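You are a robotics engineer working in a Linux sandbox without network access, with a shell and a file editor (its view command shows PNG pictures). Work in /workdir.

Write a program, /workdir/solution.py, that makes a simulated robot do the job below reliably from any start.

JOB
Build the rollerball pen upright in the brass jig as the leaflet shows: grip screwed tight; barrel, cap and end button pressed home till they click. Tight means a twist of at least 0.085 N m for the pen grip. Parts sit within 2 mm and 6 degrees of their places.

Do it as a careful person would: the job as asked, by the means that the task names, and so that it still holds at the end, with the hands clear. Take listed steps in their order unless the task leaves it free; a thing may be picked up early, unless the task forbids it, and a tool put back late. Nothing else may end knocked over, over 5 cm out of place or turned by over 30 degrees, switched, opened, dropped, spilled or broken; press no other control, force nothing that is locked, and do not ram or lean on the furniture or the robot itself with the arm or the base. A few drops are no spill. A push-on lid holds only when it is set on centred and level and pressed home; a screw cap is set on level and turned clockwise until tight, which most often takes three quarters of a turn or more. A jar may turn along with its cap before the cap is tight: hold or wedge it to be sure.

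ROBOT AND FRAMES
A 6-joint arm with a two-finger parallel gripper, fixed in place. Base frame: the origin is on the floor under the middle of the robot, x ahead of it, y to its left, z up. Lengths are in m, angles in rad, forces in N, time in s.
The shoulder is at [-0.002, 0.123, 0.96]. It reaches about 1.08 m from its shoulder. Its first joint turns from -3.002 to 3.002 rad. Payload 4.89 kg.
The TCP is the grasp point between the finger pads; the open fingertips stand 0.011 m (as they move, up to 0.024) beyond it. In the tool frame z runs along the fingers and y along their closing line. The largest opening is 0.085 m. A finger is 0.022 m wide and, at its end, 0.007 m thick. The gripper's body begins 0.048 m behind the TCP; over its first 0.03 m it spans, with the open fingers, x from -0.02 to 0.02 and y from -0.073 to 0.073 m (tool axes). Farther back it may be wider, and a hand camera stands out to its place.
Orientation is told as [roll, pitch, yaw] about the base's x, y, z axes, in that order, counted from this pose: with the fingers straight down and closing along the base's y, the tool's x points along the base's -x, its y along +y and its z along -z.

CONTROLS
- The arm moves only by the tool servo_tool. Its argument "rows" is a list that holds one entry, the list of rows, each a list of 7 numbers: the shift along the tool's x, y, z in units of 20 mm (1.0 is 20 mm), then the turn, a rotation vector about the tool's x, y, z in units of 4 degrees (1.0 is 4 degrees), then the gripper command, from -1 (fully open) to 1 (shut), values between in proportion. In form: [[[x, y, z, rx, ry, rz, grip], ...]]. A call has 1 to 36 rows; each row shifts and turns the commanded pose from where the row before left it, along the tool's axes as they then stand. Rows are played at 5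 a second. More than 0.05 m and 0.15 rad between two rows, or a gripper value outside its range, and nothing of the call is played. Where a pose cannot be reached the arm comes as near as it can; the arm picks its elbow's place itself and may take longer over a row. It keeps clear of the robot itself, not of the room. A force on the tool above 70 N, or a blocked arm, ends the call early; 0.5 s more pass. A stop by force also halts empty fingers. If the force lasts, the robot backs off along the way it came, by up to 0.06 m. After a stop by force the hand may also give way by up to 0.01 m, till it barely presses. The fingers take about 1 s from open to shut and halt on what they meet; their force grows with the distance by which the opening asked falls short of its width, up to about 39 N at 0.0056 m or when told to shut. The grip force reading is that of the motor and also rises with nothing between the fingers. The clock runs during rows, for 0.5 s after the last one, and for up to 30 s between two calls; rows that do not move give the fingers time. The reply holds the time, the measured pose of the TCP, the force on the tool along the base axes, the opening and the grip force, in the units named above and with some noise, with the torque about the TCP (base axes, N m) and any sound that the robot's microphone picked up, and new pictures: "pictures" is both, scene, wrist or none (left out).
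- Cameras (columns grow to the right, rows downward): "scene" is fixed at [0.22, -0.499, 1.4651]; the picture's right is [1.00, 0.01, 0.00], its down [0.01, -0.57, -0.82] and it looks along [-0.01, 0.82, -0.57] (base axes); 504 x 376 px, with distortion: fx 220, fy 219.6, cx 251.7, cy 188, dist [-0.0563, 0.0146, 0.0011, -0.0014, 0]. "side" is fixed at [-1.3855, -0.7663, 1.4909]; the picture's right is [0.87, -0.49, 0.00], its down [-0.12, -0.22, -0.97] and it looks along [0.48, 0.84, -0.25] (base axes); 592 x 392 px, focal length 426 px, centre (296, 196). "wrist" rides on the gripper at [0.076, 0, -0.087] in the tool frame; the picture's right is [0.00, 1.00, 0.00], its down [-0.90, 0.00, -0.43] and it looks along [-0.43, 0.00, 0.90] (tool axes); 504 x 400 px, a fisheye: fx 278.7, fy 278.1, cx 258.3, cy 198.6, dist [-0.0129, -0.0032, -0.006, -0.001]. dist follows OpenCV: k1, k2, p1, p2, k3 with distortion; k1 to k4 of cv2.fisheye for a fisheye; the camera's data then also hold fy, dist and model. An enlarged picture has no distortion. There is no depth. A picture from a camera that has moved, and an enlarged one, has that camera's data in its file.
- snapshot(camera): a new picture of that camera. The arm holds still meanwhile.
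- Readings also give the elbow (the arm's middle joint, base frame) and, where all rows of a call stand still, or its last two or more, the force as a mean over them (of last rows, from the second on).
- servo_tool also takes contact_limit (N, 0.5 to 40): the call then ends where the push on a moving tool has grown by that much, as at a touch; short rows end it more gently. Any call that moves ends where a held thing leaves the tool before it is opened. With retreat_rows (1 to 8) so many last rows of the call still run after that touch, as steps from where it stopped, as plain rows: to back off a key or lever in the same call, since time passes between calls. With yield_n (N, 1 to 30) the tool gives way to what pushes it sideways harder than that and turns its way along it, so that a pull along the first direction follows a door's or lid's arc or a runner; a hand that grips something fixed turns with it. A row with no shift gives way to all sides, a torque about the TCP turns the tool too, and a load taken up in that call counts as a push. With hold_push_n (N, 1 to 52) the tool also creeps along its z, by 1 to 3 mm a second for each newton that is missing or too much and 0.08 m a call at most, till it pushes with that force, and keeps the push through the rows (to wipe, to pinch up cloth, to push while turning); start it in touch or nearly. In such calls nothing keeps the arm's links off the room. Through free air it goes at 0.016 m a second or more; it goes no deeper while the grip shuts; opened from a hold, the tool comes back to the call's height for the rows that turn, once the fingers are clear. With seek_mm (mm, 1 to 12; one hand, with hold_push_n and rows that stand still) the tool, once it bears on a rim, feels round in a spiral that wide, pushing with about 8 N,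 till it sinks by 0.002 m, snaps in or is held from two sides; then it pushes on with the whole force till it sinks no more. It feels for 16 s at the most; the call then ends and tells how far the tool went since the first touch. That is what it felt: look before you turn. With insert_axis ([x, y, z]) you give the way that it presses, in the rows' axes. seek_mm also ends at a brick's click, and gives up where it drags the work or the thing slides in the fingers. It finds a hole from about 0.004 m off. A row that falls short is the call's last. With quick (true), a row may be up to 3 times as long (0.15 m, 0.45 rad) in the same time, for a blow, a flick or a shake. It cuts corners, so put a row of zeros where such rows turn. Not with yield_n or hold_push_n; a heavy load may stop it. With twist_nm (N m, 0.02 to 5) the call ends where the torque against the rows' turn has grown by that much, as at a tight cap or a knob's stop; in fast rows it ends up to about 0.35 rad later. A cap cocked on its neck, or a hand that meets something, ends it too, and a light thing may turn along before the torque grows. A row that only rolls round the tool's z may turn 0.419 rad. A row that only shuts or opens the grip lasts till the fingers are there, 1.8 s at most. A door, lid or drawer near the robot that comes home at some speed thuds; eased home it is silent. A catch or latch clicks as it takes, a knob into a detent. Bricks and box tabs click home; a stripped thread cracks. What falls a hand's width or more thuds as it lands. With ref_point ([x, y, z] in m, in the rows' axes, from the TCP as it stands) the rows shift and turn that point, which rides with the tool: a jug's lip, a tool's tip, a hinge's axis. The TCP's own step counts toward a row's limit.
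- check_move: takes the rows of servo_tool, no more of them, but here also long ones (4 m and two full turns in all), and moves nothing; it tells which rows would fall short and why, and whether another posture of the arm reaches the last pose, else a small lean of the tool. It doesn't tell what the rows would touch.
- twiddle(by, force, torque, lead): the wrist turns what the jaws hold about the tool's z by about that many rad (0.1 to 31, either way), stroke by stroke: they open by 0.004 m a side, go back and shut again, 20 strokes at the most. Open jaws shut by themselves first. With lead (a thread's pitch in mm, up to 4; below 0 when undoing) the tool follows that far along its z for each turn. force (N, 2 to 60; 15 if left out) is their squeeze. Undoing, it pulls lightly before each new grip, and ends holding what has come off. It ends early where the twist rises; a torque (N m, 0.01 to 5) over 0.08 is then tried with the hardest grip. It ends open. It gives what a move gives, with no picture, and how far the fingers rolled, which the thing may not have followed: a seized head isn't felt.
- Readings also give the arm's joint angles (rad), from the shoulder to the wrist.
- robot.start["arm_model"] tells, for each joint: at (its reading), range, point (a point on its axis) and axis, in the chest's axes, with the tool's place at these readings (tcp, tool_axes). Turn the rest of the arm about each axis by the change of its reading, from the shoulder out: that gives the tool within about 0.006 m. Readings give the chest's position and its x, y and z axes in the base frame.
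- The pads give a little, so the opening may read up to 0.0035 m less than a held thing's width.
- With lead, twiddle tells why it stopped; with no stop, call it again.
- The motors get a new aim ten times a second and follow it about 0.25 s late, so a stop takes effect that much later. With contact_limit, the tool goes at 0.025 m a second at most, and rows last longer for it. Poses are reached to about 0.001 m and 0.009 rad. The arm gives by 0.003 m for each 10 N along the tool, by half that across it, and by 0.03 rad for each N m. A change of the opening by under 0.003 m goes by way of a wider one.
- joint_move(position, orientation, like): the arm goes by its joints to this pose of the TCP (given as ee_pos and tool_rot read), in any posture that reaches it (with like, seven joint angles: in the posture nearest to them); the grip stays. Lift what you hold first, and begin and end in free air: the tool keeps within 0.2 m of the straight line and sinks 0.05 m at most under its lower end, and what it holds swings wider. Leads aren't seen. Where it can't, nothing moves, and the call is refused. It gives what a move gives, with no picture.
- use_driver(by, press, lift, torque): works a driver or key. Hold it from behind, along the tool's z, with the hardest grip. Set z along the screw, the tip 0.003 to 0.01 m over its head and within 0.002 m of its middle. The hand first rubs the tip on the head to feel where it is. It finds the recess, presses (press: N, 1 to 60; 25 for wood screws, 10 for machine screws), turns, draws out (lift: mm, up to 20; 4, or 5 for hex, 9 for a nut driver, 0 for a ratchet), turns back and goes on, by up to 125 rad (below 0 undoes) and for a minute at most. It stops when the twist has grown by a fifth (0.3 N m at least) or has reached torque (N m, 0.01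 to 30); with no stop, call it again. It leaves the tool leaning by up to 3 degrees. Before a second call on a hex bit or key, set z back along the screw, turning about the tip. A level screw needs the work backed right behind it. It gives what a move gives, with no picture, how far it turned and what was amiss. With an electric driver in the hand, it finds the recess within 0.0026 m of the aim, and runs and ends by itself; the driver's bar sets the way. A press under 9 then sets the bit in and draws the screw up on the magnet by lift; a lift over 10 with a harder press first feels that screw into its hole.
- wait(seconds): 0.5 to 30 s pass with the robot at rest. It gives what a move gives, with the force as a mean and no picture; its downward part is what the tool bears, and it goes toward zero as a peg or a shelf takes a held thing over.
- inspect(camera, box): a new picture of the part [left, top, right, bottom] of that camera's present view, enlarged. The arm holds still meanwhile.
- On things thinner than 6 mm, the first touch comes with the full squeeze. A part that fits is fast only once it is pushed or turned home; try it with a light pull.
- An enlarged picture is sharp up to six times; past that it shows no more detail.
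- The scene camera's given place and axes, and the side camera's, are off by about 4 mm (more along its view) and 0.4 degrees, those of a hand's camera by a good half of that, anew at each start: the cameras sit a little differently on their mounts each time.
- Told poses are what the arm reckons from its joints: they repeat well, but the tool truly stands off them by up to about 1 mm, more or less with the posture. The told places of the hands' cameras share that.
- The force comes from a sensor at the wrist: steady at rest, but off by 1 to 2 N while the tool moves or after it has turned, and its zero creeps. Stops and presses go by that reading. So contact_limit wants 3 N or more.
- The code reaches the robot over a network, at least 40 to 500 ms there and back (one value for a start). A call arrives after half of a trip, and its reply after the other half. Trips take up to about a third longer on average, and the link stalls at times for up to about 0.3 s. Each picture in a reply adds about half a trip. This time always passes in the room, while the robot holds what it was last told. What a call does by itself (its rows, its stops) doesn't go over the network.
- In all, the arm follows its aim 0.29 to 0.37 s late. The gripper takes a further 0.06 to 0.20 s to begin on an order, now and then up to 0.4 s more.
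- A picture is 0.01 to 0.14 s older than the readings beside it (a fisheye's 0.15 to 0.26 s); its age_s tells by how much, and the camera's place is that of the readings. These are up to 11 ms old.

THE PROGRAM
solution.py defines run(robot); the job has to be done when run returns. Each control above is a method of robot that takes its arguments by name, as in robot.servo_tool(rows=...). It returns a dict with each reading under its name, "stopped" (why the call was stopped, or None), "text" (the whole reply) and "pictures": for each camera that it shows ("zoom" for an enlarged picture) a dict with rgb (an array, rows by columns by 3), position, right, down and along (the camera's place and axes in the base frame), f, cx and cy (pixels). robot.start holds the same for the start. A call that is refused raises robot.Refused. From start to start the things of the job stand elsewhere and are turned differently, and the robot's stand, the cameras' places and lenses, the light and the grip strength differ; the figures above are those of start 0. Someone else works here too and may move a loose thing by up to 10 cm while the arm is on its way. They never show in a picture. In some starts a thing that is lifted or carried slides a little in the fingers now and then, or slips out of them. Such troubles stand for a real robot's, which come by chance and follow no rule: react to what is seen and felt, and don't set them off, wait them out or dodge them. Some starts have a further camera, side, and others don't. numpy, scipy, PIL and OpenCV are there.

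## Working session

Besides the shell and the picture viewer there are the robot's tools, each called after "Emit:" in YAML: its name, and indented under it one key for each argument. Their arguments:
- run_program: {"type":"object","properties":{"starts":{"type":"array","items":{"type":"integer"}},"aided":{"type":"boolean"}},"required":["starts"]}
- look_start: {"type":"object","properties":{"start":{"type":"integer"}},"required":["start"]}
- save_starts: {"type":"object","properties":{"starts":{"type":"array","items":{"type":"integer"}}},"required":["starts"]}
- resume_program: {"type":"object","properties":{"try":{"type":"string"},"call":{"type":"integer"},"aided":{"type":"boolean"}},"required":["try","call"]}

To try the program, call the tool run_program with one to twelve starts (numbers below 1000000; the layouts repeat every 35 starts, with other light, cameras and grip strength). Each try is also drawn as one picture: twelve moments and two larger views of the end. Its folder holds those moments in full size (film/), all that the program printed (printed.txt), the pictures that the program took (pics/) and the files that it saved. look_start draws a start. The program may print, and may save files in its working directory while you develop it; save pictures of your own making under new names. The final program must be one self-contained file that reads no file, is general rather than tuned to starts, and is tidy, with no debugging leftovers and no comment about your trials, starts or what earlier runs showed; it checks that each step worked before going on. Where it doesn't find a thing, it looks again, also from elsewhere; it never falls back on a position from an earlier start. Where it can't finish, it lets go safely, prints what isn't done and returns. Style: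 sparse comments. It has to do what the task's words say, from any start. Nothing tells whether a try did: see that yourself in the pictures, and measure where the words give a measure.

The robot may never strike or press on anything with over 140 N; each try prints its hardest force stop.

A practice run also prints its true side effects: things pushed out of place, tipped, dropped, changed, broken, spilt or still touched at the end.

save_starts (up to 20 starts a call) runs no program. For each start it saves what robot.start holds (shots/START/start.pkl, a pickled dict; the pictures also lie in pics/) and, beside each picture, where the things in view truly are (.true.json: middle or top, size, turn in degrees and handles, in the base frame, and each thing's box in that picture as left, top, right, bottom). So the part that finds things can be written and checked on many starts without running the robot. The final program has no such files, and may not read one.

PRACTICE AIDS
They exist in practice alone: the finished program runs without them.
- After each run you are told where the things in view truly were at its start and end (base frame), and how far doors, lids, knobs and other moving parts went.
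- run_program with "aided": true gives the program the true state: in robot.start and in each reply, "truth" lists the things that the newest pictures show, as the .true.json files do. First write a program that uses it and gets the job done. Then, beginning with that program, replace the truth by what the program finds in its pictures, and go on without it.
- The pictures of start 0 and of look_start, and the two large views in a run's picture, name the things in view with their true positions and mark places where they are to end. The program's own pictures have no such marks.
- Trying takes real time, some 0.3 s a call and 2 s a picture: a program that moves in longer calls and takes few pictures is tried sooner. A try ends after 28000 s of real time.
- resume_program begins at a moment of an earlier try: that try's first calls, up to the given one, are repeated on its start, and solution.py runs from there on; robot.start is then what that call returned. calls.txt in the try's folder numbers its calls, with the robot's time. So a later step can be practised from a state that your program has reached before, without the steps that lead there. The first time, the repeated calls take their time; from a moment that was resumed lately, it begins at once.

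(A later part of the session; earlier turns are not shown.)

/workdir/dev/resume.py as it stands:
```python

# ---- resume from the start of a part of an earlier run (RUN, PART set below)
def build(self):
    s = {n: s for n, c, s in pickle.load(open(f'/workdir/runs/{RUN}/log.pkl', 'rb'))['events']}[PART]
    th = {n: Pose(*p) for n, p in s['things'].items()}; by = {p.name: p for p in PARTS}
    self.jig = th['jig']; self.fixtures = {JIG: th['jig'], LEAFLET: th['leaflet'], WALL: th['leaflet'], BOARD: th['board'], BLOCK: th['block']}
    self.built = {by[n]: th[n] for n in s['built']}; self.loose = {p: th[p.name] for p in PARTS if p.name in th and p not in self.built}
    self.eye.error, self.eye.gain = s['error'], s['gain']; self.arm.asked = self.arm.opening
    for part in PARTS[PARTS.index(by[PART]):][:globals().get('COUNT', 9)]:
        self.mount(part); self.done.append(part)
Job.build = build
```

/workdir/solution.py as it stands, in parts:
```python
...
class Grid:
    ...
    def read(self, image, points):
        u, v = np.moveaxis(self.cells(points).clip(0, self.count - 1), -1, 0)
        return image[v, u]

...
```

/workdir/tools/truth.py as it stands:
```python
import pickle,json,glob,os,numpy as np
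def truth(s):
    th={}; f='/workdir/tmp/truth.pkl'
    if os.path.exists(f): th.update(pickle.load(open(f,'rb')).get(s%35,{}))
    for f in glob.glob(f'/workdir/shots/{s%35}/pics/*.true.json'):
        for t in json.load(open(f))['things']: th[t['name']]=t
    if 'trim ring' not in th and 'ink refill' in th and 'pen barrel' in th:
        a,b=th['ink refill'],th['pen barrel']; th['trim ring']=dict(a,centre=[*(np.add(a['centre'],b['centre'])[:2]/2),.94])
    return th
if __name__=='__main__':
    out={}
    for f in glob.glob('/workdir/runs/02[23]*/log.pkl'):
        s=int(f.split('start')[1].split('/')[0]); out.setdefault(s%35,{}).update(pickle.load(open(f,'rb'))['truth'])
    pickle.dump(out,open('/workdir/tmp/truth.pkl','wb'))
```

```bash
cd /workdir; cat src/i_job.py; cat src/*.py > solution.py; python -c "import ast;ast.parse(open('solution.py').read())"
```

```text
# ---------------------------------------------------------------- building the pen

TOUCH, HARD_PUSH = 3.5, 35
SNUG, TIGHT = 0.12, 0.2
ENTERED, CAPTURE = 2.8 * MM, 0.55 * MM    # how deep a part is surely in, and how near its hole it drops in
TWINS = {BARREL: [upright((0, 0, 0), angle) for angle in (-0.35, 0.35)],    # poses that look much the same
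         BUTTON: [Pose(BUTTON.length * UP, HEADLONG[0])]}


def pad_axes(hand):
    """Level along the pads towards the camera's side, across the pads, and up."""
    across = unit(hand.R[:, 1] * [1, 1, 0])
    return np.c_[np.cross(UP, across), across, UP] * [1, -1, 1]


def squeezed(grasp, solid):
    """The grasp once the pads have laid the part's axis between them."""
    flat = abs(grasp.axis[1]) > 0.7
    laid = unit(grasp.axis * ([0, 1, 0] if flat else [1, 0, 1]))
    grasp = turned(grasp, swing(grasp.axis, laid), (solid.min(0) + solid.max(0)) / 2)
    across = grasp(solid)[:, 1]
    return grasp.shifted(-(across.min() + across.max()) / 2 * Y)


def turned(pose, vector, pivot):
    R = turn(vector) @ pose.R
    return Pose(pose(pivot) - R @ pivot, R)


def rolled(pose, angle):
    return pose @ upright((0, 0, 0), angle)


def likeliest_hole(touches, spread):
    """Where the hole most likely is after these touches on its rim; on a chamfer, deeper means nearer."""
    offsets = np.dstack(np.mgrid[-20:21, -20:21]) * 0.2 * MM
    away = np.linalg.norm(offsets[:, :, None] - touches[:, :2], axis=3)
    belief = (1 + np.sum((offsets / spread) ** 2, 2) / 4) ** -3 * np.prod(1 - 0.85 * np.exp(-(away / CAPTURE) ** 4), 2)
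    rims = [touches[:, 2] - 0.9 * away.clip(max=chamfer) for chamfer in (0, 1.3 * MM, 2.8 * MM)]
    belief *= sum(np.prod(1 + ((rim - rim.mean(2, keepdims=True)) / (0.6 * MM)) ** 2, 2) ** -2 for rim in rims)
    return offsets.reshape(-1, 2)[blur(belief / belief.max(), 1.5).argmax()]


class Job(Bench):
    """Takes the parts one by one to the pen."""

    def __init__(self, robot):
        super().__init__(robot)
        self.detours, self.done, self.screwed = collections.Counter(), [], False

    def best_fit(self, part, starts, views, spread, **options):
        """Fits the part from each start; a later start has to be clearly better to win."""
        others = self.things(part)
        maps, rest = [view.evidence for view in views], [view.unexplained(others) for view in views]
        fits = [refine(part.shape, start, views, spread, others, **options) for start in starts]
        gloss = 0.4 if part is self.held else 0.0    # a held part mirrors the fingers, so its colours count less
        fits = [(pose, support * (gloss + (1 - gloss) * likeness(part, pose, views, maps, rest, others)))
                for pose, support in fits]
        return max([(fits[0][0], 1.15 * fits[0][1]), *fits[1:]], key=lambda fit: fit[1])

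    def rested(self, part, pose):
        """The pose with the part's lowest point on the floor under it."""
        floors = np.r_[self.floors(pose(part.middle)), self.jig.p[2] + part.slots[:, 2]]
        gap = min(floors - pose(part.shape.corners)[:, 2].min(), key=abs)
        return pose.shifted(gap * UP) if abs(gap) < 4 * MM else pose

    def approach(self, part):
        """Brings the open hand over the part and makes sure that it is still there."""
        doubted, stuck, held_at = None, False, part.zone.mean() * UP
        for _ in range(7):
            seen = self.rested(part, self.loose[part])
            plan = Planner(self, part).plan(seen, choosy=self.detours[part] < 3)
            if not plan:
                if stuck:
                    self.drag(*Planner(self, part).drag(seen))
                self.find_again(part, seen.p)
                stuck = True
                continue
            self.arm.grip(plan.opening)
            self.travel(plan.hand)
            views = [self.look(seen(held_at), max(0.025, 0.4 * part.length))]
            starts = [seen @ twin for twin in (Pose(), *TWINS.get(part, ()))]
            if part.slender and abs(seen.axis[2]) < 0.5:
                starts += [turned(seen, UP * by, part.mark) for by in (-0.16, -0.08, 0.08, 0.16)]
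            pose, quality = self.best_fit(part, starts, views, [1.5 * MM, 1.5 * MM, 0, 0.01, 0.01, 0.04], pivot=held_at)
            shift = pose(held_at) - seen(held_at)
            if quality > 0.5 * SURE:
                self.loose[part] = pose
                if np.linalg.norm(shift) < 2.5 * MM and angle_between(pose, seen) < 0.2:
                    return plan._replace(hand=plan.hand.shifted(shift))
            elif doubted and np.linalg.norm(doubted.p - seen.p) < 2 * MM:
                return plan
            else:
                doubted = seen
                self.find_again(part, seen.p)
        raise Trouble(f"the {part.name} cannot be taken where it was seen")

    def drag(self, hand, stroke):
        self.press_on(hand, TOUCH)
        self.arm.move(self.arm.aim.shifted(stroke), step=3 * MM)
        self.travel(self.arm.aim)

    def pick(self, part, plan):
        arm = self.arm
        arm.centre(np.zeros(3), plan.hand.p)
        arm.descend(arm.pose.p[2] - plan.hand.p[2], 5, 5 * MM, 1.2 * MM)
        if arm.pose.p[2] > plan.hand.p[2] + 2 * MM:
            raise Trouble("the fingers met something")
        grasps = [squeezed(arm.pose.inverse() @ self.loose[part], plan.solid)]
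        if part.period and abs(grasps[0].axis[1]) < 0.7:
            on_flats = rolled(grasps[0], wrap(bearing(grasps[0].R[1]), part.period))
            grasps += [squeezed(rolled(on_flats, angle), plan.solid) for angle in (0, np.pi / 6)[:1 + (part is BARREL)]]
        arm.grip(0.0)
        misses = [abs(np.ptp(grasp(plan.solid)[:, 1]) - arm.opening - 0.4 * MM) for grasp in grasps]
        if not arm.holding or (plan.direct and min(misses) > min(3.5 * MM, part.girth / 2)):
            raise Trouble(f"the fingers missed the {part.name}")
        self.held, self.grasp = part, grasps[np.argmin([misses[0] + 0.5 * MM, *misses[1:]])]
        del self.loose[part]

    def carried(self):
        return self.arm.pose @ self.grasp

    def let_go(self, opening, places):
        """Eases off, opens, and notes where the part was left."""
        arm = self.arm
        if arm.pose.p[2] > arm.aim.p[2] + 1.2 * MM:
            arm.rise(arm.pose.p[2] - arm.aim.p[2])
        places[self.held], self.held = self.carried(), None
        arm.grip(opening)
        self.travel(arm.aim)

    def put_down(self, goal, opening):
        part, arm = self.held, self.arm
        self.travel(goal)
        arm.descend(arm.pose.p[2] - goal.p[2] + 1.5 * MM, TOUCH)
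        self.let_go(opening, self.loose)
        self.detours[part] += 1

    def pen_top(self):
        tops = [pose.p[2] + part.length for part, pose in self.built.items()]
        return max(tops, default=self.jig.p[2] + BARREL.mouth)

    def fit_grasp(self, views, better):
        """Where the held part is: as it was picked, unless a slide in the fingers fits so many times better."""
        part, hand = self.held, self.arm.pose
        axes, pivot = pad_axes(hand), part.zone.mean() * UP
        (along, across, _), (tilt, roll) = axes.T, (0.02, 0.08) if part is CLIP else (0.006, 0.005)
        starts = [self.carried()]
        if part.period:
            starts += [hand @ squeezed(rolled(self.grasp, k * part.period / 4), part.shape.corners) for k in (-2, -1, 1, 2)]
        firm = self.best_fit(part, starts, views, [0.8 * MM, 0.8 * MM, 0.5 * MM, tilt, 0.015, roll], axes=axes, pivot=pivot)
        guess = Pose(starts[0].p, firm[0].R)
        starts += [guess.shifted(by * MM * way) for way in (UP, along) for by in (-9, -6, -3, 3, 6)]
        starts += [turned(guess, across * by, pivot) for by in (-0.3, -0.2, -0.1, -0.05, 0.05, 0.1, 0.2, 0.3)]
        for _ in range(2):
            slid = self.best_fit(part, starts, views, [3 * MM, 0.8 * MM, 4 * MM, 3 * tilt, 0.06, 2 * roll],
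                                 axes=axes, pivot=pivot, reach=2 * MM)
            starts = [slid[0]]
        return slid if slid[1] > better * firm[1] + 0.04 else firm

    def measure_grasp(self, better):
        part, guess = self.held, self.carried()
        corners = part.shape.corners
        views = [self.look(guess((corners.min(0) + corners.max(0)) / 2), 0.016 + 0.5 * np.ptp(corners[:, 2]))]
        if part.slender:
            views.append(self.look(guess.p, 0.025))
        pose, quality = self.fit_grasp(views, better)
        if quality > 0.8 * SURE:
            self.grasp = self.arm.pose.inverse() @ pose

    def measure_pen(self, part):
        """The pen has play in the jig: sees where its axis is at the part's mouth."""
        base, mouth = part.base, self.jig.p + part.mouth * UP
        shape, pose = (base.shape, self.built[base]) if base else (JIG, self.jig)
        others = [thing for thing in self.things() if thing[0] is not shape]
        if self.held:
            others.append((self.held.shape, self.carried()))
        play, views = 0.009 if base else 0, [self.look(mouth - 4 * MM * UP, 0.025)]
        fit, support = refine(shape, pose, views, [0.6 * MM, 0.6 * MM, 0.4 * MM, play, play, 0.03], others,
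                              pivot=pose.local(self.jig.p + 0.03 * UP))
        return np.r_[fit(pose.local(mouth))[:2], mouth[2]] if support > 0.25 else mouth

    def line_up(self, opening, again):
        """Measures part and pen from one place, then holds the part just over its mouth; gives the mouth."""
        part, arm = self.held, self.arm
        for _ in range(3):
            cost, hand = Planner(self, part).seat(self.grasp, opening)
            if not np.isfinite(cost):
                raise Trouble(f"the {part.name} is held badly")
            seated = hand @ self.grasp
            self.travel(hand.shifted((self.pen_top() + 10 * MM - seated.p[2]) * UP - STAND_OFF * pad_axes(hand)[:, 0]))
            self.measure_grasp(1.2 if again else 2.0)
            if angle_between(self.carried(), seated) < 0.08:
                break
        mouth, now = self.measure_pen(part), self.carried()
        beside = mouth + 2.5 * MM * seated.R[:, 0] * (part is CLIP)
        height = max(now.p[2], self.pen_top() + 7 * MM - part.shape.corners[:, 2].min())
        over = Pose([*beside[:2], height], seated.R) @ self.grasp.inverse()
        arm.move(arm.aim.shifted((height - now.p[2]) * UP), over, step=0.012)
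        arm.centre(self.grasp.p, beside)
        arm.descend(self.carried().p[2] - mouth[2] - 4 * MM, TOUCH, 3 * MM, 1.5 * MM)
        return mouth

    def feel_in(self, mouth):
        """Lowers the held part onto its mouth, and hops about on the rim till it goes in."""
        part, arm, axes, touches = self.held, self.arm, pad_axes(self.arm.pose), np.zeros((0, 3))
        sight = (mouth - (arm.pose @ self.eye.mount).p) @ axes
        spread = np.hypot(0.6, [min(1.5, 0.6 * abs(sight[0] / sight[2])), 0]) * MM
        deep, goal, rim = 1.2 * MM if part is GRIP else ENTERED, mouth, 0.0
        for _ in range(12):
            arm.centre(self.grasp.p, goal)
            met = arm.descend(self.carried().p[2] - mouth[2] + 5 * MM, max(TOUCH, 0.3 * part.click), 12 * MM)
            if not arm.holding:
                raise Trouble(f"the {part.name} slipped out")
            touch = (self.carried().p - mouth) @ axes
            entered = not met or touch[2] < max(-deep, min(1.8 * MM - deep, rim - 1 * MM - 0.6 * deep))
            if entered or touch[2] > 9 * MM:
                break
            touches = np.r_[touches, [touch]]
            goal, rim = mouth + axes[:, :2] @ likeliest_hole(touches, spread), np.percentile(touches[:, 2], 75)
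            arm.rise(2.5 * MM)
        if len(touches) > 1:
            self.grasp = arm.pose.inverse() @ self.carried().shifted(-rim * UP)
        return entered

    def push_home(self):
        """Tells whether the held part went down to its seat."""
        part, arm = self.held, self.arm
        seat, force = self.jig.p[2] + part.seat, part.click or TOUCH + 1
        beyond = force * GIVE + 1.5 * MM
        arm.descend(self.carried().p[2] - seat + beyond, force, beyond + 5 * MM, (0.6 + 0.02 * force) * MM)
        return arm.clicked or self.carried().p[2] - seat < 5.5 * MM

    def insert(self, opening):
        if not any(self.feel_in(self.line_up(opening, again)) and self.push_home() for again in range(3)):
            raise Trouble(f"the {self.held.name} does not go in")
        self.let_go(opening, self.built)

    def see_on_pen(self, part, sure=SURE):
        """Looks at the part from the side; gives its height over its seat, or None if it is not on the pen."""
        left = self.built[part]
        yaw = left.yaw if part is CLIP else self.jig.yaw
        seat = upright(self.jig.p + part.seat * UP, yaw)
        top = seat((part.length - min(part.length / 2, 12 * MM)) * UP)
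        views = []
        for least in (1.5 * sure, sure):
            for _ in range(2):
                views += self.look_anew(top - 8 * MM * UP * (part is CLIP), 0.03, 0.2, views, part, tilt=0.95, gaze=0.35)
            starts = [seat.shifted(rise * UP) for rise in np.arange(0, min(part.mouth - part.seat + 3 * MM, 0.016), 3 * MM)]
            if part is CLIP:
                starts += [rolled(seat, angle) for angle in np.arange(1, 21) * 0.3]
            spread = [1.5 * MM, 1.5 * MM, 2 * MM, 0.01, 0.01, 0.15 if part is CLIP else 0.03]
            pose, quality = self.best_fit(part, starts, views, spread, pivot=seat.local(top))
            if quality > least and np.linalg.norm((pose(seat.local(top)) - top)[:2]) < 5 * MM:
                self.built[part] = upright([*self.jig.p[:2], pose.p[2]], pose.yaw)
                return pose.p[2] - seat.p[2]
        return None

    def straddle(self, part, height, headings=HEADINGS):
        """Lowers the open upright hand round the pen till the fingertips are at this height."""
        arm = self.arm
        hand = self.fingers_down(self.jig.p + height * UP, part.girth, headings)
        arm.grip(part.girth + 10 * MM)
        self.travel(hand)
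        arm.centre(np.zeros(3), self.measure_pen(part))
        if arm.descend(arm.pose.p[2] - hand.p[2], 5, 4 * MM, 1 * MM):
            raise Trouble("the fingers met the pen")

    def screw(self):
        arm = self.arm
        self.straddle(GRIP, GRIP.seat + 5.5 * MM)
        stopped = next(filter(None, (arm.twiddle(12.0, SNUG) for _ in range(4))), "")
        self.screwed = "torque asked" in stopped
        for _ in range(2 * self.screwed):
            arm.twiddle(0.8, TIGHT)
        self.travel(arm.aim)

    def turn_clip(self):
        arm, yaw = self.arm, self.built[CLIP].yaw
        by, ahead = np.clip(wrap(self.jig.yaw - yaw), -2, 2), bearing(self.jig.p - SHOULDER)
        heading = ahead + wrap(yaw + by / 2 - ahead, np.pi) - by / 2
        self.straddle(CLIP, CLIP.seat - 0.5 * MM, [heading])
        arm.grip(0.0)
        if arm.opening > CLIP.girth - 2.5 * MM:
            arm.move(Pose(arm.aim.p, turn(UP * by) @ arm.aim.R), turn_step=0.08)
            self.built[CLIP] = rolled(self.built[CLIP], by)
        arm.grip(CLIP.girth + 10 * MM)
        self.travel(arm.aim)

    def secure(self, part):
        """Checks the part on the pen, and does the next thing that it lacks; tells whether it lacked nothing."""
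        high, left = self.see_on_pen(part), self.built[part]
        if high is None:
            with contextlib.suppress(Trouble):
                self.find_again(part, self.jig.p)
                return False
            self.built[part] = left
            high = self.see_on_pen(part, SURE / 2)
        if high is None:
            del self.built[part]
            raise Trouble(f"the {part.name} is neither on the pen nor anywhere else")
        if part is GRIP and not self.screwed:
            self.screw()
        elif part.click and (high > 1.5 * MM or not self.arm.clicked):
            self.press_on(self.fingers_down(self.built[part](part.length * UP), 0.0), HARD_PUSH)
            self.arm.clicked = True
            self.travel(self.arm.aim)
        elif high > 1.5 * MM:
            self.loose[part] = self.built.pop(part)
        elif part is CLIP and abs(wrap(self.built[part].yaw - self.jig.yaw)) > 0.06:
            self.turn_clip()
        else:
            self.built[part] = upright(self.jig.p + part.seat * UP, self.built[part].yaw)
            return True
        return False

    def empty_hand(self):
        """Lays down what is still held, opens and withdraws."""
        arm = self.arm
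        if self.held and arm.holding:
            opening = arm.opening + 7 * MM
            lean = np.arccos(-arm.pose.axis[2].clip(-1, 1)) * np.sign(-arm.pose.R[2, 0])
            for goal, _ in sorted(Planner(self, self.held).set_down(self.grasp, opening, lean), key=lambda way: way[1])[:1]:
                self.put_down(goal, opening)
        elif self.held:
            last = self.carried()
            if np.linalg.norm((last.p - self.jig.p)[:2]) < 4 * MM:
                self.built[self.held] = last
            else:
                self.loose[self.held] = upright([*last.p[:2], self.jig.p[2]])
            self.held = None
        if not self.held:
            arm.grip(max(arm.opening + 6 * MM, 0.02))
        self.travel(arm.aim)

    def mount(self, part):
        lost, troubles = False, 0
        for _ in range(24):
            try:
                if lost:
                    self.empty_hand()
                    if part not in self.built:
                        self.find_again(part, self.loose.get(part, self.jig).p)
                    lost = False
                if part not in self.built:
                    plan, self.arm.clicked = self.approach(part), False
                    self.pick(part, plan)
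                    if plan.direct:
                        self.insert(plan.opening)
                    else:
                        self.put_down(plan.goal, plan.opening)
                        lost = True
                elif self.secure(part):
                    return
            except (Trouble, self.robot.Refused) as trouble:
                print(f"{part.name}: {trouble}")
                lost, troubles = True, troubles + 1
                if troubles > 7:
                    break
        raise Trouble(f"the {part.name} could not be mounted")

    def build(self):
        for _ in range(3):
            try:
                self.survey()
                break
            except (Trouble, self.robot.Refused) as trouble:
                print(f"survey: {trouble}")
        else:
            raise Trouble("the bench could not be surveyed")
        for part in PARTS:
            self.mount(part)
            self.done.append(part)

    def withdraw(self):
        if self.jig:
            self.empty_hand()
            self.arm.rise(0.05, 0.025)


def run(robot):
    job = Job(robot)
    try:
        job.build()
    except (Trouble, robot.Refused) as trouble:
        print(f"Stopped: {trouble}. Not done:", ", ".join(part.name for part in PARTS if part not in job.done))
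    with contextlib.suppress(Trouble, robot.Refused):
        job.withdraw()
```

```bash
cd /workdir; ls runs | tail -20; cat dev/log.py; cat dev/state.py; cat tools/res.sh; cat dev/inject.py; tail -40 runs/038_start211/say.txt | cut -c1-200
```

```text
035_start155
035_start156
035_start157
036_start150
037_start193
037_start194
037_start196
037_start198
037_start200
037_start203
037_start204
037_start206
038_start190
038_start192
038_start208
038_start209
038_start211
038_start213
038_start214
038_start217


# ---- development logging
import pickle, time, sys, traceback
LOG = dict(log=[], truth={}, events=[])
NOW = dict(t=0.0, truth={}, calls=0, depth=0)
TN={'barrel':'pen barrel','refill':'ink refill','trim ring':'trim ring','grip':'pen grip','cap':'pen cap','clip':'pocket clip','end button':'end button'}
def say(*a):
    with np.printoptions(precision=1, suppress=True, linewidth=200): print(f"[{NOW['calls']} {NOW['t']:.0f}s v{len(LOG['log'])}]" + ' ' * NOW['depth'], *a, file=open('say.txt', 'a'))
def note_truth(r):
    for t in r.get('truth') or []:
        LOG['truth'].setdefault(t['name'], t); old = NOW['truth'].get(t['name']); NOW['truth'][t['name']] = t; t['call'] = NOW['calls']
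        if old and np.linalg.norm(np.subtract(old['centre'], t['centre'])) > 0.004 and TN.get(NOW.get('part')) != t['name']:
            say('!! MOVED', t['name'], old['centre'], t['centre'], old.get('tilt'), t.get('tilt'), 'last seen', old['call'])
class Spy:
    def __init__(s, r): s.r = r; s.start = r.start; s.Refused = r.Refused
    def __getattr__(s, n):
        f = getattr(s.r, n)
        def call(**k):
            if NOW['calls'] > 1500: raise RuntimeError('call cap')
            r = f(**k); NOW['calls'] += 1; NOW['t'] = r.get('t', NOW['t']); note_truth(r)
            heard = r['text'].partition('heard:')[2].split('\n')[0]
            st = r.get('stopped')
            if heard or (st and 'changed by as much as was asked' not in st): say('   *', n, 'heard:' + heard if heard else '', st and st[:130].replace('the force on the tool changed by as much as was asked', 'CONTACT').split('CONTACT')[0], r.get('contact_force'))
            if n == 'twiddle': say('   twiddle', r.get('fingers rolled'), r['ee_pos'], r.get('torque'))
            NOW['last'] = r
            return r
        return call
def state(self):
    return dict(things={n: (p.p, p.R) for n, p in [*((k.name, v) for k, v in {**self.loose, **self.built}.items()), *((n, self.fixtures[s]) for n, s in dict(jig=JIG, leaflet=LEAFLET, board=BOARD, block=BLOCK).items() if s in self.fixtures)]},
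        built=[p.name for p in self.built], held=self.held and (self.held.name, self.grasp.p, self.grasp.R), error=self.eye.error.copy(), gain=self.eye.gain.copy())
def zoom(self, box):
    r = self.robot.inspect(camera="wrist", box=[float(e) for e in box]); pic = r["pictures"]["zoom"]
    f = sys._getframe(1); names = []
    while f and len(names) < 9: names.append(f.f_code.co_name); f = f.f_back
    tag = [n for n in names if n not in ('look', 'look_anew', 'look_twice', '<listcomp>', 'wrapped')][0]
    LOG['log'].append(None)
    with open('views.pkl', 'ab') as out: pickle.dump(dict(cp=self.eye.mount.p, cR=self.eye.mount.R, tag=tag, part=NOW.get('part'), call=NOW['calls'], pic=pic, p=self.arm.pose.p, R=self.arm.pose.R, w=self.arm.opening, truth=r.get('truth'), **state(self)), out)
    LOG.update(cp=self.eye.mount.p, cR=self.eye.mount.R)
    v = View(pic, self.arm.pose, self.arm.opening, self.eye); v.index = len(LOG['log']) - 1
    return v
Bench.zoom = zoom
def terr(part, pose):
    t = NOW['truth'].get(TN[part.name])
    if t is None or pose is None: return ''
    c = pose((part.shape.corners.min(0) + part.shape.corners.max(0)) / 2)
    return f"err {((c - t['centre']) * 1e3).round(1)} tilt {np.degrees(np.arccos(pose.axis[2].clip(-1, 1))):.0f}/{t['tilt']}" + (' stale' if t['call'] < NOW['calls'] - 1 else '')
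def spy(cls, name, after=None, before=None):
    f = getattr(cls, name)
    def wrapped(self, *a, **k):
        ctx = before(self, *a) if before else None
        NOW['depth'] += 1
        try: r = f(self, *a, **k)
        except Exception as e:
            NOW['depth'] -= 1; say(name, 'RAISED', repr(e)); raise
        NOW['depth'] -= 1
        if after: after(self, r, ctx, *a)
        return r
    setattr(cls, name, wrapped)
def lean_of(h): return round(float(np.degrees(np.arccos(-h.axis[2].clip(-1, 1)) * np.sign(h.R[2, 0] * -1))))
def b_mount(s, part): NOW['part'] = part.name; say('==', part.name); LOG['events'].append((part.name, NOW['calls'], state(s)))
spy(Job, 'mount', before=b_mount)
spy(Bench, 'survey', lambda s, r, c: say('survey jig', s.jig.p * 1e3, round(np.degrees(s.jig.yaw), 1), 'cal', s.eye.error * 1e3, *[f"\n      {p.name} {terr(p, q)}" for p, q in s.loose.items()]))
spy(Bench, 'examine', lambda s, r, c, part, spot, *a: say('examine', part.name, spot * 1e3, '->', [p.name for p in s.loose if p not in c]), lambda s, *a: set(s.loose))
spy(Bench, 'find_again', lambda s, r, c, part, near: say('find_again', part.name, terr(part, s.loose.get(part))))
spy(Planner, 'plan', lambda s, r, c, *a: say('plan NONE RAISED') if not r else say('plan', 'direct' if r.direct else 'DETOUR', round(r.score, 2), 'lean', lean_of(r.hand), '->', lean_of(r.goal), 'open', round(r.opening * 1e3, 1)))
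spy(Job, 'best_fit', lambda s, r, c, part, starts, *a: say(' fit', sys._getframe(2).f_code.co_name, 'q', round(r[1], 2), 'moved', (r[0](part.middle) - starts[0](part.middle)) * 1e3, 'turn', np.degrees(turn_vector(r[0].R @ starts[0].R.T)), terr(part, r[0])))
spy(Job, 'pick', lambda s, r, c, part, plan: say('picked w', round(s.arm.opening * 1e3, 1), 'miss', (s.arm.pose.p - plan.hand.p) * 1e3))
spy(Job, 'measure_pen', lambda s, r, c, part: say(' pen off', (r - s.jig.p)[:2] * 1e3))
def a_descend(s, r, c, by, force, *a):
    j = NOW['job']
    if j.held: say('  descend', round(by * 1e3, 1), force, 'met' if r else 'free', 'foot', (j.carried().p - j.jig.p) * 1e3, 'F', NOW['last'].get('contact_force'))
    elif r: say('  descend met', force, NOW['last'].get('contact_force'))
spy(Arm, 'descend', a_descend)
spy(Job, 'feel_in', lambda s, r, c, *a: say('feel_in', r))
spy(Job, 'see_on_pen', lambda s, r, c, part, *a: say('on pen', r and round(r * 1e3, 1), 'yaw', part in s.built and round(np.degrees(wrap(s.built[part].yaw - s.jig.yaw)), 1)))
spy(Bench, 'press_on', lambda s, r, c, hand, force: say('press_on', force, round((r - hand.p[2] + tip_length(0.0)) * 1e3, 1)))
for _n in ('put_down', 'drag', 'screw', 'turn_clip', 'empty_hand', 'find_jig', 'calibrate', 'search_everywhere'): spy(Job if hasattr(Job, _n) and not hasattr(Bench, _n) else Bench, _n, lambda s, r, c, *a, _n=_n: say(_n))
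def save(): pickle.dump(LOG, open('log.pkl', 'wb'))
_init = Job.__init__
def __init__(self, robot): NOW['job'] = self; _init(self, robot)
Job.__init__ = __init__
_run = run
def run(robot):
    t = time.process_time()
    try: _run(Spy(robot))
    except Exception: say(traceback.format_exc()); print(traceback.format_exc()[-300:])
    finally: say('end cpu', round(time.process_time() - t)); save()
_move = Arm.move
def move(self, *goals, **k):
    try: _move(self, *goals, **k)
    except Trouble as e:
        g = goals[-1]; say('MOVE RAISED', str(e)[:60], 'goal', g.p * 1e3, 'lean', lean_of(g), 'roll', round(float(np.degrees(posture(g.p, g.R)[2]))), 'easy', posture(g.p, g.R)[0], 'miss', (self.pose.p - g.p) * 1e3, round(np.degrees(angle_between(g, self.pose))), 'q', np.degrees(NOW['last'].get('joint angles')), NOW['last']['text'][:400].split('\n')[0]); raise
Arm.move = move
spy(Job, 'push_home', lambda s, r, c: r or say('push_home RAISED short'))

def job_from(robot, run, call):
    "a Job in the state logged with the last view up to this call"
    job = Job(robot)
    with open(f'/workdir/runs/{run}/views.pkl', 'rb') as f:
        while f.peek(1):
            e = pickle.load(f)
            if e['call'] > call: break
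            s = e
    th = {n: Pose(*p) for n, p in s['things'].items()}; by = {p.name: p for p in PARTS}
    job.jig = th['jig']; job.fixtures = {JIG: th['jig'], LEAFLET: th['leaflet'], WALL: th['leaflet'], BOARD: th['board'], BLOCK: th['block']}
    job.built = {by[n]: th[n] for n in s['built']}; job.loose = {p: th[p.name] for p in PARTS if p.name in th and p not in job.built}
    job.eye.error, job.eye.gain = s['error'], s['gain']; job.arm.asked = job.arm.opening
    return job
# tools/res.sh 028_start152 "end button" [count] [extra files]: builds a resuming solution.py and prints the call to resume at
cd /workdir; printf "\nRUN, PART, COUNT = '%s', '%s', %s\n" "$1" "$2" "${3:-9}" > tmp/cfg.py
cat src/*.py dev/log.py dev/resume.py tmp/cfg.py "${@:4}" > solution.py; python3 -m py_compile solution.py
python3 -c "
import pickle; print({n:c for n,c,s in pickle.load(open('runs/$1/log.pkl','rb'))['events']})"

# ---- development: drops held parts at random moments
INJ = dict(rng=None, left=None, count=collections.Counter())
_pick = Job.pick
def pick(self, part, plan):
    if INJ['rng'] is None: INJ['rng'] = np.random.default_rng(int(abs(self.jig.p.sum()) * 1e7) % 100003)
    INJ['left'] = None
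    _pick(self, part, plan)
    if INJ['count'][part] < 1 and INJ['rng'].random() < globals().get('CHANCE', 0.45): INJ['left'] = int(INJ['rng'].integers(4, 45))
Job.pick = pick
_play = Arm.play
def play(self, poses, **options):
    job = NOW['job']
    if INJ['left'] is None or not job.held or options or self.asked: return _play(self, poses, **options)
    if INJ['left'] >= len(poses):
        INJ['left'] -= len(poses); return _play(self, poses)
    k, INJ['left'] = max(1, INJ['left']), None; INJ['count'][job.held] += 1
    _play(self, poses[:k]); say('!! INJECTED drop of', job.held.name, 'foot', (job.carried().p - job.jig.p) * 1e3)
    self.asked = self.opening + 12 * MM; _play(self, [self.aim] * 5); self.asked = 0.0; _play(self, [self.aim] * 2); self.aim = self.pose
    return 'stopped in row 1: the held thing left the tool'
Arm.play = play
[473 1170s v131]   fit approach q 0.32 moved [-0.1 -0.1 -0. ] turn [-0. -0.  0.] err [ 0.  -3.6 -0.3] tilt 179/0
[476 1177s v131]  picked w 15.9 miss [0.3 0.5 0.1]
[479 1184s v131]   !! INJECTED drop of end button foot [-163.9 -101.    48.3]
[481 1188s v131]   MOVE RAISED a move ended early (stopped in row 1: the held thing left th goal [567.9 158.3 954.7] lean -54 roll -55 easy True miss [-1.1  1.4  7.7] 0 q [ 22.5  24.4   0.   95.5  92.
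[481 1188s v131]  put_down RAISED Trouble('a move ended early (stopped in row 1: the held thing left the tool)')
[483 1191s v131]  empty_hand
[488 1205s v133]   examine end button [566.8 149.8 899.7] -> []
[496 1223s v137]   examine end button [588.3 184.8 924.7] -> ['end button']
[496 1223s v137]   search_everywhere
[496 1223s v137]  find_again end button err [ 0.  -0.  -0.8] tilt 89/90
[496 1223s v137]  plan DETOUR -0.24 lean 0 -> 0 open 22.9
[499 1232s v138]   fit approach q 0.23 moved [-0.3 -0.8 -0. ] turn [ 0.1 -0.1  0.9] err [-0.3 -0.8 -0.2] tilt 89/90
[502 1239s v138]  picked w 15.7 miss [0.  0.1 0.7]
[505 1247s v138]     descend 14.1 3.5 met foot [-156.6 -108.2   26.4] F [-0.3, 0.0, 1.1]
[508 1252s v138]  put_down
[510 1255s v138]  empty_hand
[515 1264s v140]   examine end button [575.3 142.5 926.1] -> ['end button']
[515 1264s v140]   search_everywhere
[515 1264s v140]  find_again end button err [ 0.5  0.2 -0.8] tilt 91/90
[515 1264s v140]  plan direct -0.03 lean 45 -> -46 open 23.9
[518 1276s v141]   fit approach q 0.29 moved [-0.2 -1.  -0. ] turn [-0.  -0.3  0.4] err [ 0.4 -0.7 -0.3] tilt 91/90
[523 1285s v141]  picked w 15.1 miss [ 0.6  0.3 -0.8]
[526 1292s v142]   fit fit_grasp q 0.39 moved [-0.6 -0.5 -0.1] turn [0.5 0.3 0. ] err [ 0.  -0.7 -0. ] tilt 1/1
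[526 1292s v142]   fit fit_grasp q 0.48 moved [-0.5 -1.4  4. ] turn [6.9 4.4 0. ] err [ 0.1 -1.7  4. ] tilt 8/1
[526 1292s v142]   fit fit_grasp q 0.45 moved [ 0.5 -1.1  3.1] turn [1.1 0.6 0. ] err [ 0.6 -2.8  7.1] tilt 9/1
[527 1292s v143]   pen off [0.2 0. ]
[531 1300s v143]    descend 4.6 3.5 free foot [  0.1   0.4 165.5] F [0.2, 0.0, 0.0]
[534 1307s v143]     descend 9.2 4.8 met foot [ -0.1   0.1 158.5] F [-0.1, 0.3, 1.2]
[538 1314s v143]     descend 5.4 4.8 met foot [  0.4  -0.3 157.9] F [0.2, 0.4, 1.0]
[538 1314s v143]  feel_in True
[539 1317s v143]     descend 10.2 16 met foot [  0.2  -0.6 156.4] F [0.0, 0.1, 1.1]
[546 1330s v145]    fit see_on_pen q 0.51 moved [-0.  -0.3  1.9] turn [ 0.2  0.  -0. ] err [-0.2 -0.7 -0.4] tilt 0/0
[546 1330s v145]  on pen 1.9 yaw -0.0
[551 1345s v145]       * servo_tool heard: snap stopped in row 28:  [-0.1, 0.3, 2.3]
[551 1345s v145]     descend met 35 [-0.1, 0.3, 2.3]
[551 1345s v145]  press_on 35 -2.1
[557 1354s v147]    fit see_on_pen q 0.47 moved [-0.1  0.1  0.5] turn [ 0.2  0.  -0. ] err [-0.2 -0.2  0.2] tilt 0/0
[557 1354s v147]  on pen 0.5 yaw -0.0
[559 1358s v147] empty_hand
[560 1359s v147] end cpu 109
```

```bash
cd /workdir; grep -h "MOVE RAISED" runs/03[5678]*/say.txt | grep -v "held thing" | cut -c1-330 | head -30; cat dev/resume.py; cat dev/off.py dev/offv.py; cat tmp/w1.py
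```

```text
[220 540s v90]     MOVE RAISED a move ended early (out of reach) goal [  65.2  279.7 1126.9] lean -32 roll -37 easy True miss [199.1  38.5   0.9] 24 q [ 49.2 -16.5   0.  108.5  92.9 109.5 -53.9] t: 539.7
[221 541s v90]     MOVE RAISED a move ended early (out of reach) goal [  98.9  293.8 1126.9] lean -32 roll -30 easy True miss [161.5  24.1   1. ] 19 q [ 49.7 -16.5   0.  108.2  91.9 109.6 -53.3] t: 541.1
[224 546s v91]     MOVE RAISED a move ended early (out of reach) goal [ 275.7  159.6 1126.9] lean -32 roll 4 easy True miss [-102.9  100.8   -0.1] 66 q [ 46.9 -16.9   0.  104.1  64.3  99.1 -16.8] t: 546.4
[225 548s v91]     MOVE RAISED a move ended early (out of reach) goal [ -11.5  244.7 1103.6] lean 43 roll 142 easy True miss [184.3  15.8  23.2] 112 q [ 47.  -16.8   0.  104.   64.3  99.2 -16.8] t: 547.7
[230 559s v93]     MOVE RAISED a move ended early (out of reach) goal [   3.7  296.5 1139.8] lean 29 roll 139 easy True miss [62.2  4.9 -4. ] 37 q [ 72.3 -16.4   0.  102.8  67.6 101.4  88. ] t: 558.8
[231 560s v93]     MOVE RAISED a move ended early (out of reach) goal [  28.1  315.  1139.8] lean 29 roll 147 easy True miss [ 36.  -12.6  -4.1] 46 q [ 72.8 -16.3   0.  102.7  67.5 101.6  90.8] t: 560.2
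[261 654s v106]    MOVE RAISED a move ended early (out of reach) goal [ 155.6  282.5 1228.9] lean -32 roll -50 easy True miss [ 383.2 -270.5   87.8] 86 q [ -9.8  12.    0.   47.9  46.6  99.7 -44.6] t: 654.2
[264 662s v107]    MOVE RAISED a move ended early (out of reach) goal [ 366.5    9.9 1228.9] lean -32 roll 12 easy True miss [-138.7  238.1    2.2] 125 q [ 43.4 -17.8   0.   90.8  60.5 106.6 -32.8] t: 662.3
[265 664s v107]    MOVE RAISED a move ended early (out of reach) goal [ 394.    46.  1228.9] lean -32 roll 9 easy True miss [-166.2  202.1    2.1] 110 q [ 43.4 -17.8   0.   90.8  60.5 106.6 -32.7] t: 663.6
[290 732s v119]     MOVE RAISED a move ended early (out of reach) goal [ 248.2  207.8 1126.9] lean -32 roll 2 easy True miss [-153.9   71.3   11.4] 98 q [ 67.5 -16.3   0.  102.6  63.  104.  139.4] t: 732.1
[291 734s v119]     MOVE RAISED a move ended early (out of reach) goal [ 234.1  241.4 1126.9] lean -32 roll -1 easy True miss [-139.8   37.7   11.4] 110 q [ 67.5 -16.3   0.  102.6  63.  104.1 139.5] t: 733.5
[292 735s v119]     MOVE RAISED a move ended early (out of reach) goal [ 211.7  270.3 1126.9] lean -32 roll -6 easy True miss [-117.4    8.8   11.4] 122 q [ 67.5 -16.3   0.  102.6  63.  104.1 139.5] t: 734.9
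[293 737s v119]     MOVE RAISED a move ended early (out of reach) goal [ 264.2  -80.4 1103.6] lean 43 roll 155 easy True miss [-169.9  359.5   34.7] 110 q [ 67.5 -16.3   0.  102.6  63.  104.1 139.5] t: 737.0
[294 738s v119]     MOVE RAISED a move ended early (out of reach) goal [ 264.2  -80.4 1103.6] lean 43 roll 155 easy True miss [-169.9  359.5   34.7] 110 q [ 67.5 -16.3   0.  102.6  63.  104.1 139.5] t: 738.4
[295 740s v119]     MOVE RAISED a move ended early (out of reach) goal [ 250.7  -75.  1103.6] lean 43 roll 161 easy True miss [-156.4  354.1   34.7] 125 q [ 67.5 -16.3   0.  102.6  63.  104.1 139.5] t: 740.5
[296 742s v119]     MOVE RAISED a move ended early (out of reach) goal [ 250.7  -75.  1103.6] lean 43 roll 161 easy True miss [-156.4  354.1   34.7] 125 q [ 67.5 -16.3   0.  102.6  63.  104.1 139.5] t: 741.9
[383 964s v161]     MOVE RAISED a move ended early (out of reach) goal [  65.2  278.2 1126.9] lean -32 roll -37 easy True miss [197.3  39.3   0.2] 24 q [ 49.5 -16.6   0.  108.6  92.6 109.8 -53.2] t: 964.1
[384 966s v161]     MOVE RAISED a move ended early (out of reach) goal [  98.9  292.3 1126.9] lean -32 roll -31 easy True miss [163.7  25.2   0.2] 20 q [ 49.5 -16.6   0.  108.5  92.6 109.8 -53.2] t: 965.5
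[387 971s v162]     MOVE RAISED a move ended early (out of reach) goal [ 275.7  158.1 1126.9] lean -32 roll 3 easy True miss [-102.1  100.9    0.7] 66 q [ 46.6 -17.    0.  104.1  64.1  99.1 -17.3] t: 970.8
[388 972s v162]     MOVE RAISED a move ended early (out of reach) goal [ -11.5  243.2 1103.6] lean 43 roll 142 easy True miss [185.1  15.9  23.9] 112 q [ 46.6 -16.9   0.  104.   64.1  99.2 -17.3] t: 972.2
[393 983s v164]     MOVE RAISED a move ended early (out of reach) goal [   5.2  296.5 1139.8] lean 29 roll 139 easy True miss [61.3  5.8 -4.5] 36 q [ 72.5 -16.3   0.  102.8  67.8 101.8  89.1] t: 983.4
[394 985s v164]     MOVE RAISED a move ended early (out of reach) goal [  29.6  315.  1139.8] lean 29 roll 147 easy True miss [ 36.  -12.2  -4.6] 46 q [ 72.8 -16.4   0.  102.9  68.  101.8  90.5] t: 984.7
[424 1079s v177]    MOVE RAISED a move ended early (out of reach) goal [ 155.6  282.5 1228.9] lean -32 roll -50 easy True miss [ 381.6 -270.5   90.6] 86 q [-10.1  12.1   0.   47.3  45.9  99.2 -45.6] t: 1079.1
[427 1087s v178]    MOVE RAISED a move ended early (out of reach) goal [ 366.5    9.9 1228.9] lean -32 roll 12 easy True miss [-136.   236.7   -0.8] 124 q [ 42.6 -17.9   0.   91.3  61.  106.4 -31.8] t: 1087.2
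[428 1089s v178]    MOVE RAISED a move ended early (out of reach) goal [ 394.    46.  1228.9] lean -32 roll 9 easy True miss [-162.   199.1   -0.8] 108 q [ 42.2 -18.    0.   91.4  60.9 106.4 -31.7] t: 1088.6
[453 1157s v190]     MOVE RAISED a move ended early (out of reach) goal [ 249.7  207.8 1126.9] lean -32 roll 2 easy True miss [-154.8   71.4   13.3] 98 q [ 67.6 -16.4   0.  102.4  62.9 104.4 139.9] t: 1157.1
[454 1158s v190]     MOVE RAISED a move ended early (out of reach) goal [ 235.6  241.4 1126.9] lean -32 roll -2 easy True miss [-140.7   37.8   13.4] 110 q [ 67.6 -16.4   0.  102.4  62.9 104.4 139.9] t: 1158.5
[455 1160s v190]     MOVE RAISED a move ended early (out of reach) goal [ 213.2  270.3 1126.9] lean -32 roll -6 easy True miss [-118.3    8.9   13.4] 122 q [ 67.6 -16.4   0.  102.4  62.9 104.4 139.9] t: 1159.8
[456 1162s v190]     MOVE RAISED a move ended early (out of reach) goal [ 262.7  -83.4 1103.6] lean 43 roll 154 easy True miss [-167.8  362.6   36.7] 110 q [ 67.6 -16.4   0.  102.4  62.9 104.4 139.9] t: 1161.9
[457 1163s v190]     MOVE RAISED a move ended early (out of reach) goal [ 262.7  -83.4 1103.6] lean 43 roll 154 easy True miss [-167.8  362.6   36.7] 110 q [ 67.6 -16.4   0.  102.4  62.9 104.4 139.9] t: 1163.3

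# ---- resume from the start of a part of an earlier run (RUN, PART set below)
def build(self):
    s = {n: s for n, c, s in pickle.load(open(f'/workdir/runs/{RUN}/log.pkl', 'rb'))['events']}[PART]
    th = {n: Pose(*p) for n, p in s['things'].items()}; by = {p.name: p for p in PARTS}
    self.jig = th['jig']; self.fixtures = {JIG: th['jig'], LEAFLET: th['leaflet'], WALL: th['leaflet'], BOARD: th['board'], BLOCK: th['block']}
    self.built = {by[n]: th[n] for n in s['built']}; self.loose = {p: th[p.name] for p in PARTS if p.name in th and p not in self.built}
    self.eye.error, self.eye.gain = s['error'], s['gain']; self.arm.asked = self.arm.opening
    for part in PARTS[PARTS.index(by[PART]):][:globals().get('COUNT', 9)]:
        self.mount(part); self.done.append(part)
Job.build = build
# offline helpers
import sys,os,glob,pickle,time; sys.path.insert(0,'/workdir/tools')
for f in sorted(glob.glob('/workdir/src/*.py')): exec(compile(open(f).read(),f,'exec'))
from truth import truth
np.set_printoptions(precision=2,suppress=True,linewidth=160)
def data(run):
    d=f'/workdir/runs/{run}/'
    D=pickle.load(open(d+'log.pkl','rb')) if os.path.exists(d+'log.pkl') else dict(truth={})
    if os.path.exists(d+'views.pkl'):
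        D['log']=[]
        with open(d+'views.pkl','rb') as f:
            while f.peek(1): D['log'].append(pickle.load(f))
        D.update(cp=D['log'][0]['cp'],cR=D['log'][0]['cR'])
    return D
STARTS=[35,36,37,39,42,47,55,57,59,61,63,65]
def alltruth(s,D):
    T=truth(s); T.update(D['truth']); return T
def montage(ims,out='/workdir/tmp/m.png',cols=4,size=378):
    M=np.zeros(((len(ims)+cols-1)//cols*size,cols*size,3),np.uint8)
    for k,i in enumerate(ims):
        if i.ndim==2: i=np.dstack([i]*3)
        s=size/max(i.shape[:2]); i=cv2.resize(np.clip(i,0,255).astype(np.uint8),None,fx=s,fy=s,interpolation=cv2.INTER_AREA if s<1 else cv2.INTER_LINEAR)[:size,:size]
        M[k//cols*size:k//cols*size+i.shape[0],k%cols*size:k%cols*size+i.shape[1]]=i[...,::-1]
    cv2.imwrite(out,M)
def views(run,balance=('side',1),error=None):
    D=data(run); e=D['log'][0]; w=D['wrist']
    eye=Eye(w,Pose()); eye.mount=Pose(D['cp'],D['cR'])
    if error is not None: eye.error=np.array(error)*1e-3
    V=[]
    for e in D['log']:
        if e['pic'].get('model')=='fisheye': continue
        v=View(e['pic'],Pose(e['p'],e['R']),e['w'],eye); v.tag=e['tag']; V.append(v)
    if balance:
        eye.balance([v for v in V if v.tag==balance[0]][balance[1]])
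        for v in V: v.classify()
    return V
def draw(v,items,col=(0,255,255),crop=None):
    im=v.rgb.copy(); k=1.0; o=np.zeros(2)
    if crop is not None:
        c=v.project(crop[0]); h=crop[1]*v.scale(crop[0]); k=200/h; o=c-h
        im=cv2.warpAffine(im,np.array([[k,0,-o[0]*k],[0,k,-o[1]*k]]),(400,400))
    for sh,pose in items:
        P=sh.outline(pose.local(v.camera.p))[0]
        for u in (v.project(pose(P))-o)*k:
            if abs(u).max()<2000: cv2.circle(im,(int(u[0]*16),int(u[1]*16)),10,col,-1,cv2.LINE_AA,4)
    return im
SH={p.name:p.shape for p in PARTS}; SH.update(jig=JIG,leaflet=LEAFLET,board=BOARD,block=BLOCK)
def load(run,tags=None,only=None):
    D=data(run); eye=Eye(D['log'][0]['pic'],Pose()); eye.mount=Pose(D['cp'],D['cR']); eye.error=D['log'][-1]['error']; eye.gain=D['log'][-1]['gain']; V=[]
    for i,e in enumerate(D['log']):
        if tags and e['tag'] not in tags: continue
        if only is not None and i not in only: continue
        v=View(e['pic'],Pose(e['p'],e['R']),e['w'],eye); v.tag=e['tag']; v.index=i; v.part=e.get('part'); v.truth={t['name']:t for t in e['truth'] or []}
        v.things={n:Pose(*p) for n,p in e['things'].items()}
        if e['held']: v.things[e['held'][0]]=v.hand@Pose(*e['held'][1:])
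        V.append(v)
    return V,D
def overlay(v,things=None,crop=None): return draw(v,[(SH[n],p) for n,p in (things or v.things).items()],crop=crop)
TN={'barrel':'pen barrel','refill':'ink refill','trim ring':'trim ring','grip':'pen grip','cap':'pen cap','clip':'pocket clip','end button':'end button'}
def bench(V,fix):
    b=Bench.__new__(Bench); b.eye=V[0].eye; b.jig=fix['jig']; b.fixtures={JIG:fix['jig'],LEAFLET:fix['leaflet'],WALL:fix['leaflet']}
    if 'board' in fix: b.fixtures[BOARD]=fix['board']
    if 'block' in fix: b.fixtures[BLOCK]=fix['block']
    b.loose={}; b.built={}; b.held=None; b.surveyed=True
    return b
def perr(part,pose,t):
    "error of the bounding box middle against truth (mm), tilt found, tilt true"
    if pose is None or t is None: return None
    c=pose((part.shape.corners.min(0)+part.shape.corners.max(0))/2)
    return ((c-t['centre'])*1e3).round(1), round(np.degrees(np.arccos(pose.axis[2].clip(-1,1)))), t['tilt']
from multiprocessing import Pool
cv2.setNumThreads(1)
def fixtures(run): return {n:Pose(*p) for n,p in pickle.load(open('/workdir/tmp/fix2.pkl','rb'))[run].items()}
def runtruth(run,D):
    T=truth(int(run.split('start')[1])); T.update(D['truth']); return T
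def runlist(pat): return [os.path.basename(r) for r in sorted(glob.glob('/workdir/runs/'+pat)) if not r.endswith('start72')]

BYNAME={p.name:p for p in PARTS}
class FakeArm: pass
def job_at(v,e):
    "a Job in the state logged with a view"
    j=Job.__new__(Job); j.eye=v.eye; th={n:Pose(*p) for n,p in e['things'].items()}; j.jig=th['jig']
    j.fixtures={JIG:th['jig'],LEAFLET:th['leaflet'],WALL:th['leaflet'],BOARD:th['board'],BLOCK:th['block']}
    j.built={BYNAME[n]:th[n] for n in e['built']}; j.loose={p:th[p.name] for p in PARTS if p.name in th and p not in j.built}
    j.held=BYNAME[e['held'][0]] if e['held'] else None; j.grasp=Pose(*e['held'][1:]) if e['held'] else None
    j.arm=FakeArm(); j.arm.pose=j.arm.aim=v.hand; j.arm.opening=v.opening; j.detours=collections.Counter()
    return j
def groups(V,D):
    "consecutive views with the same tag"
    out=[]
    for v in V:
        if out and out[-1][-1].tag==v.tag and out[-1][-1].index==v.index-1 and D['log'][v.index]['part']==D['log'][v.index-1]['part'] and (v.tag!='measure_grasp' or np.allclose(v.hand.p,out[-1][-1].hand.p,atol=5e-4)): out[-1].append(v)
        else: out.append([v])
    return out
def done_runs(*pats): return [r for pat in pats for r in runlist(pat) if os.path.exists(f'/workdir/runs/{r}/log.pkl')]
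import sys
exec(open('/workdir/dev/off.py').read()); exec(open('/workdir/dev/offv.py').read())
run=sys.argv[1]; idx=[int(a)-1 for a in sys.argv[2].split(',')]
V,D=load(run,only=idx); ims=[]
for v in V:
    e=D['log'][v.index]; nxt=D['log'][min(v.index+1,len(D['log'])-1)]
    v.eye.error=e['error']
    im=overlay(v) if len(sys.argv)>3 else v.rgb.clip(0,255).astype(np.uint8).copy()
    cv2.putText(im,f"{v.index+1} {v.tag} {e['part']}",(4,16),cv2.FONT_HERSHEY_SIMPLEX,.55,(0,255,0),2); ims.append(im)
    print(v.index+1,v.tag,'roll',np.degrees(posture(v.hand.p,v.hand.R)[2]).round())
montage(ims,cols=min(4,len(ims)),size=378 if len(ims)>2 else 504)
```

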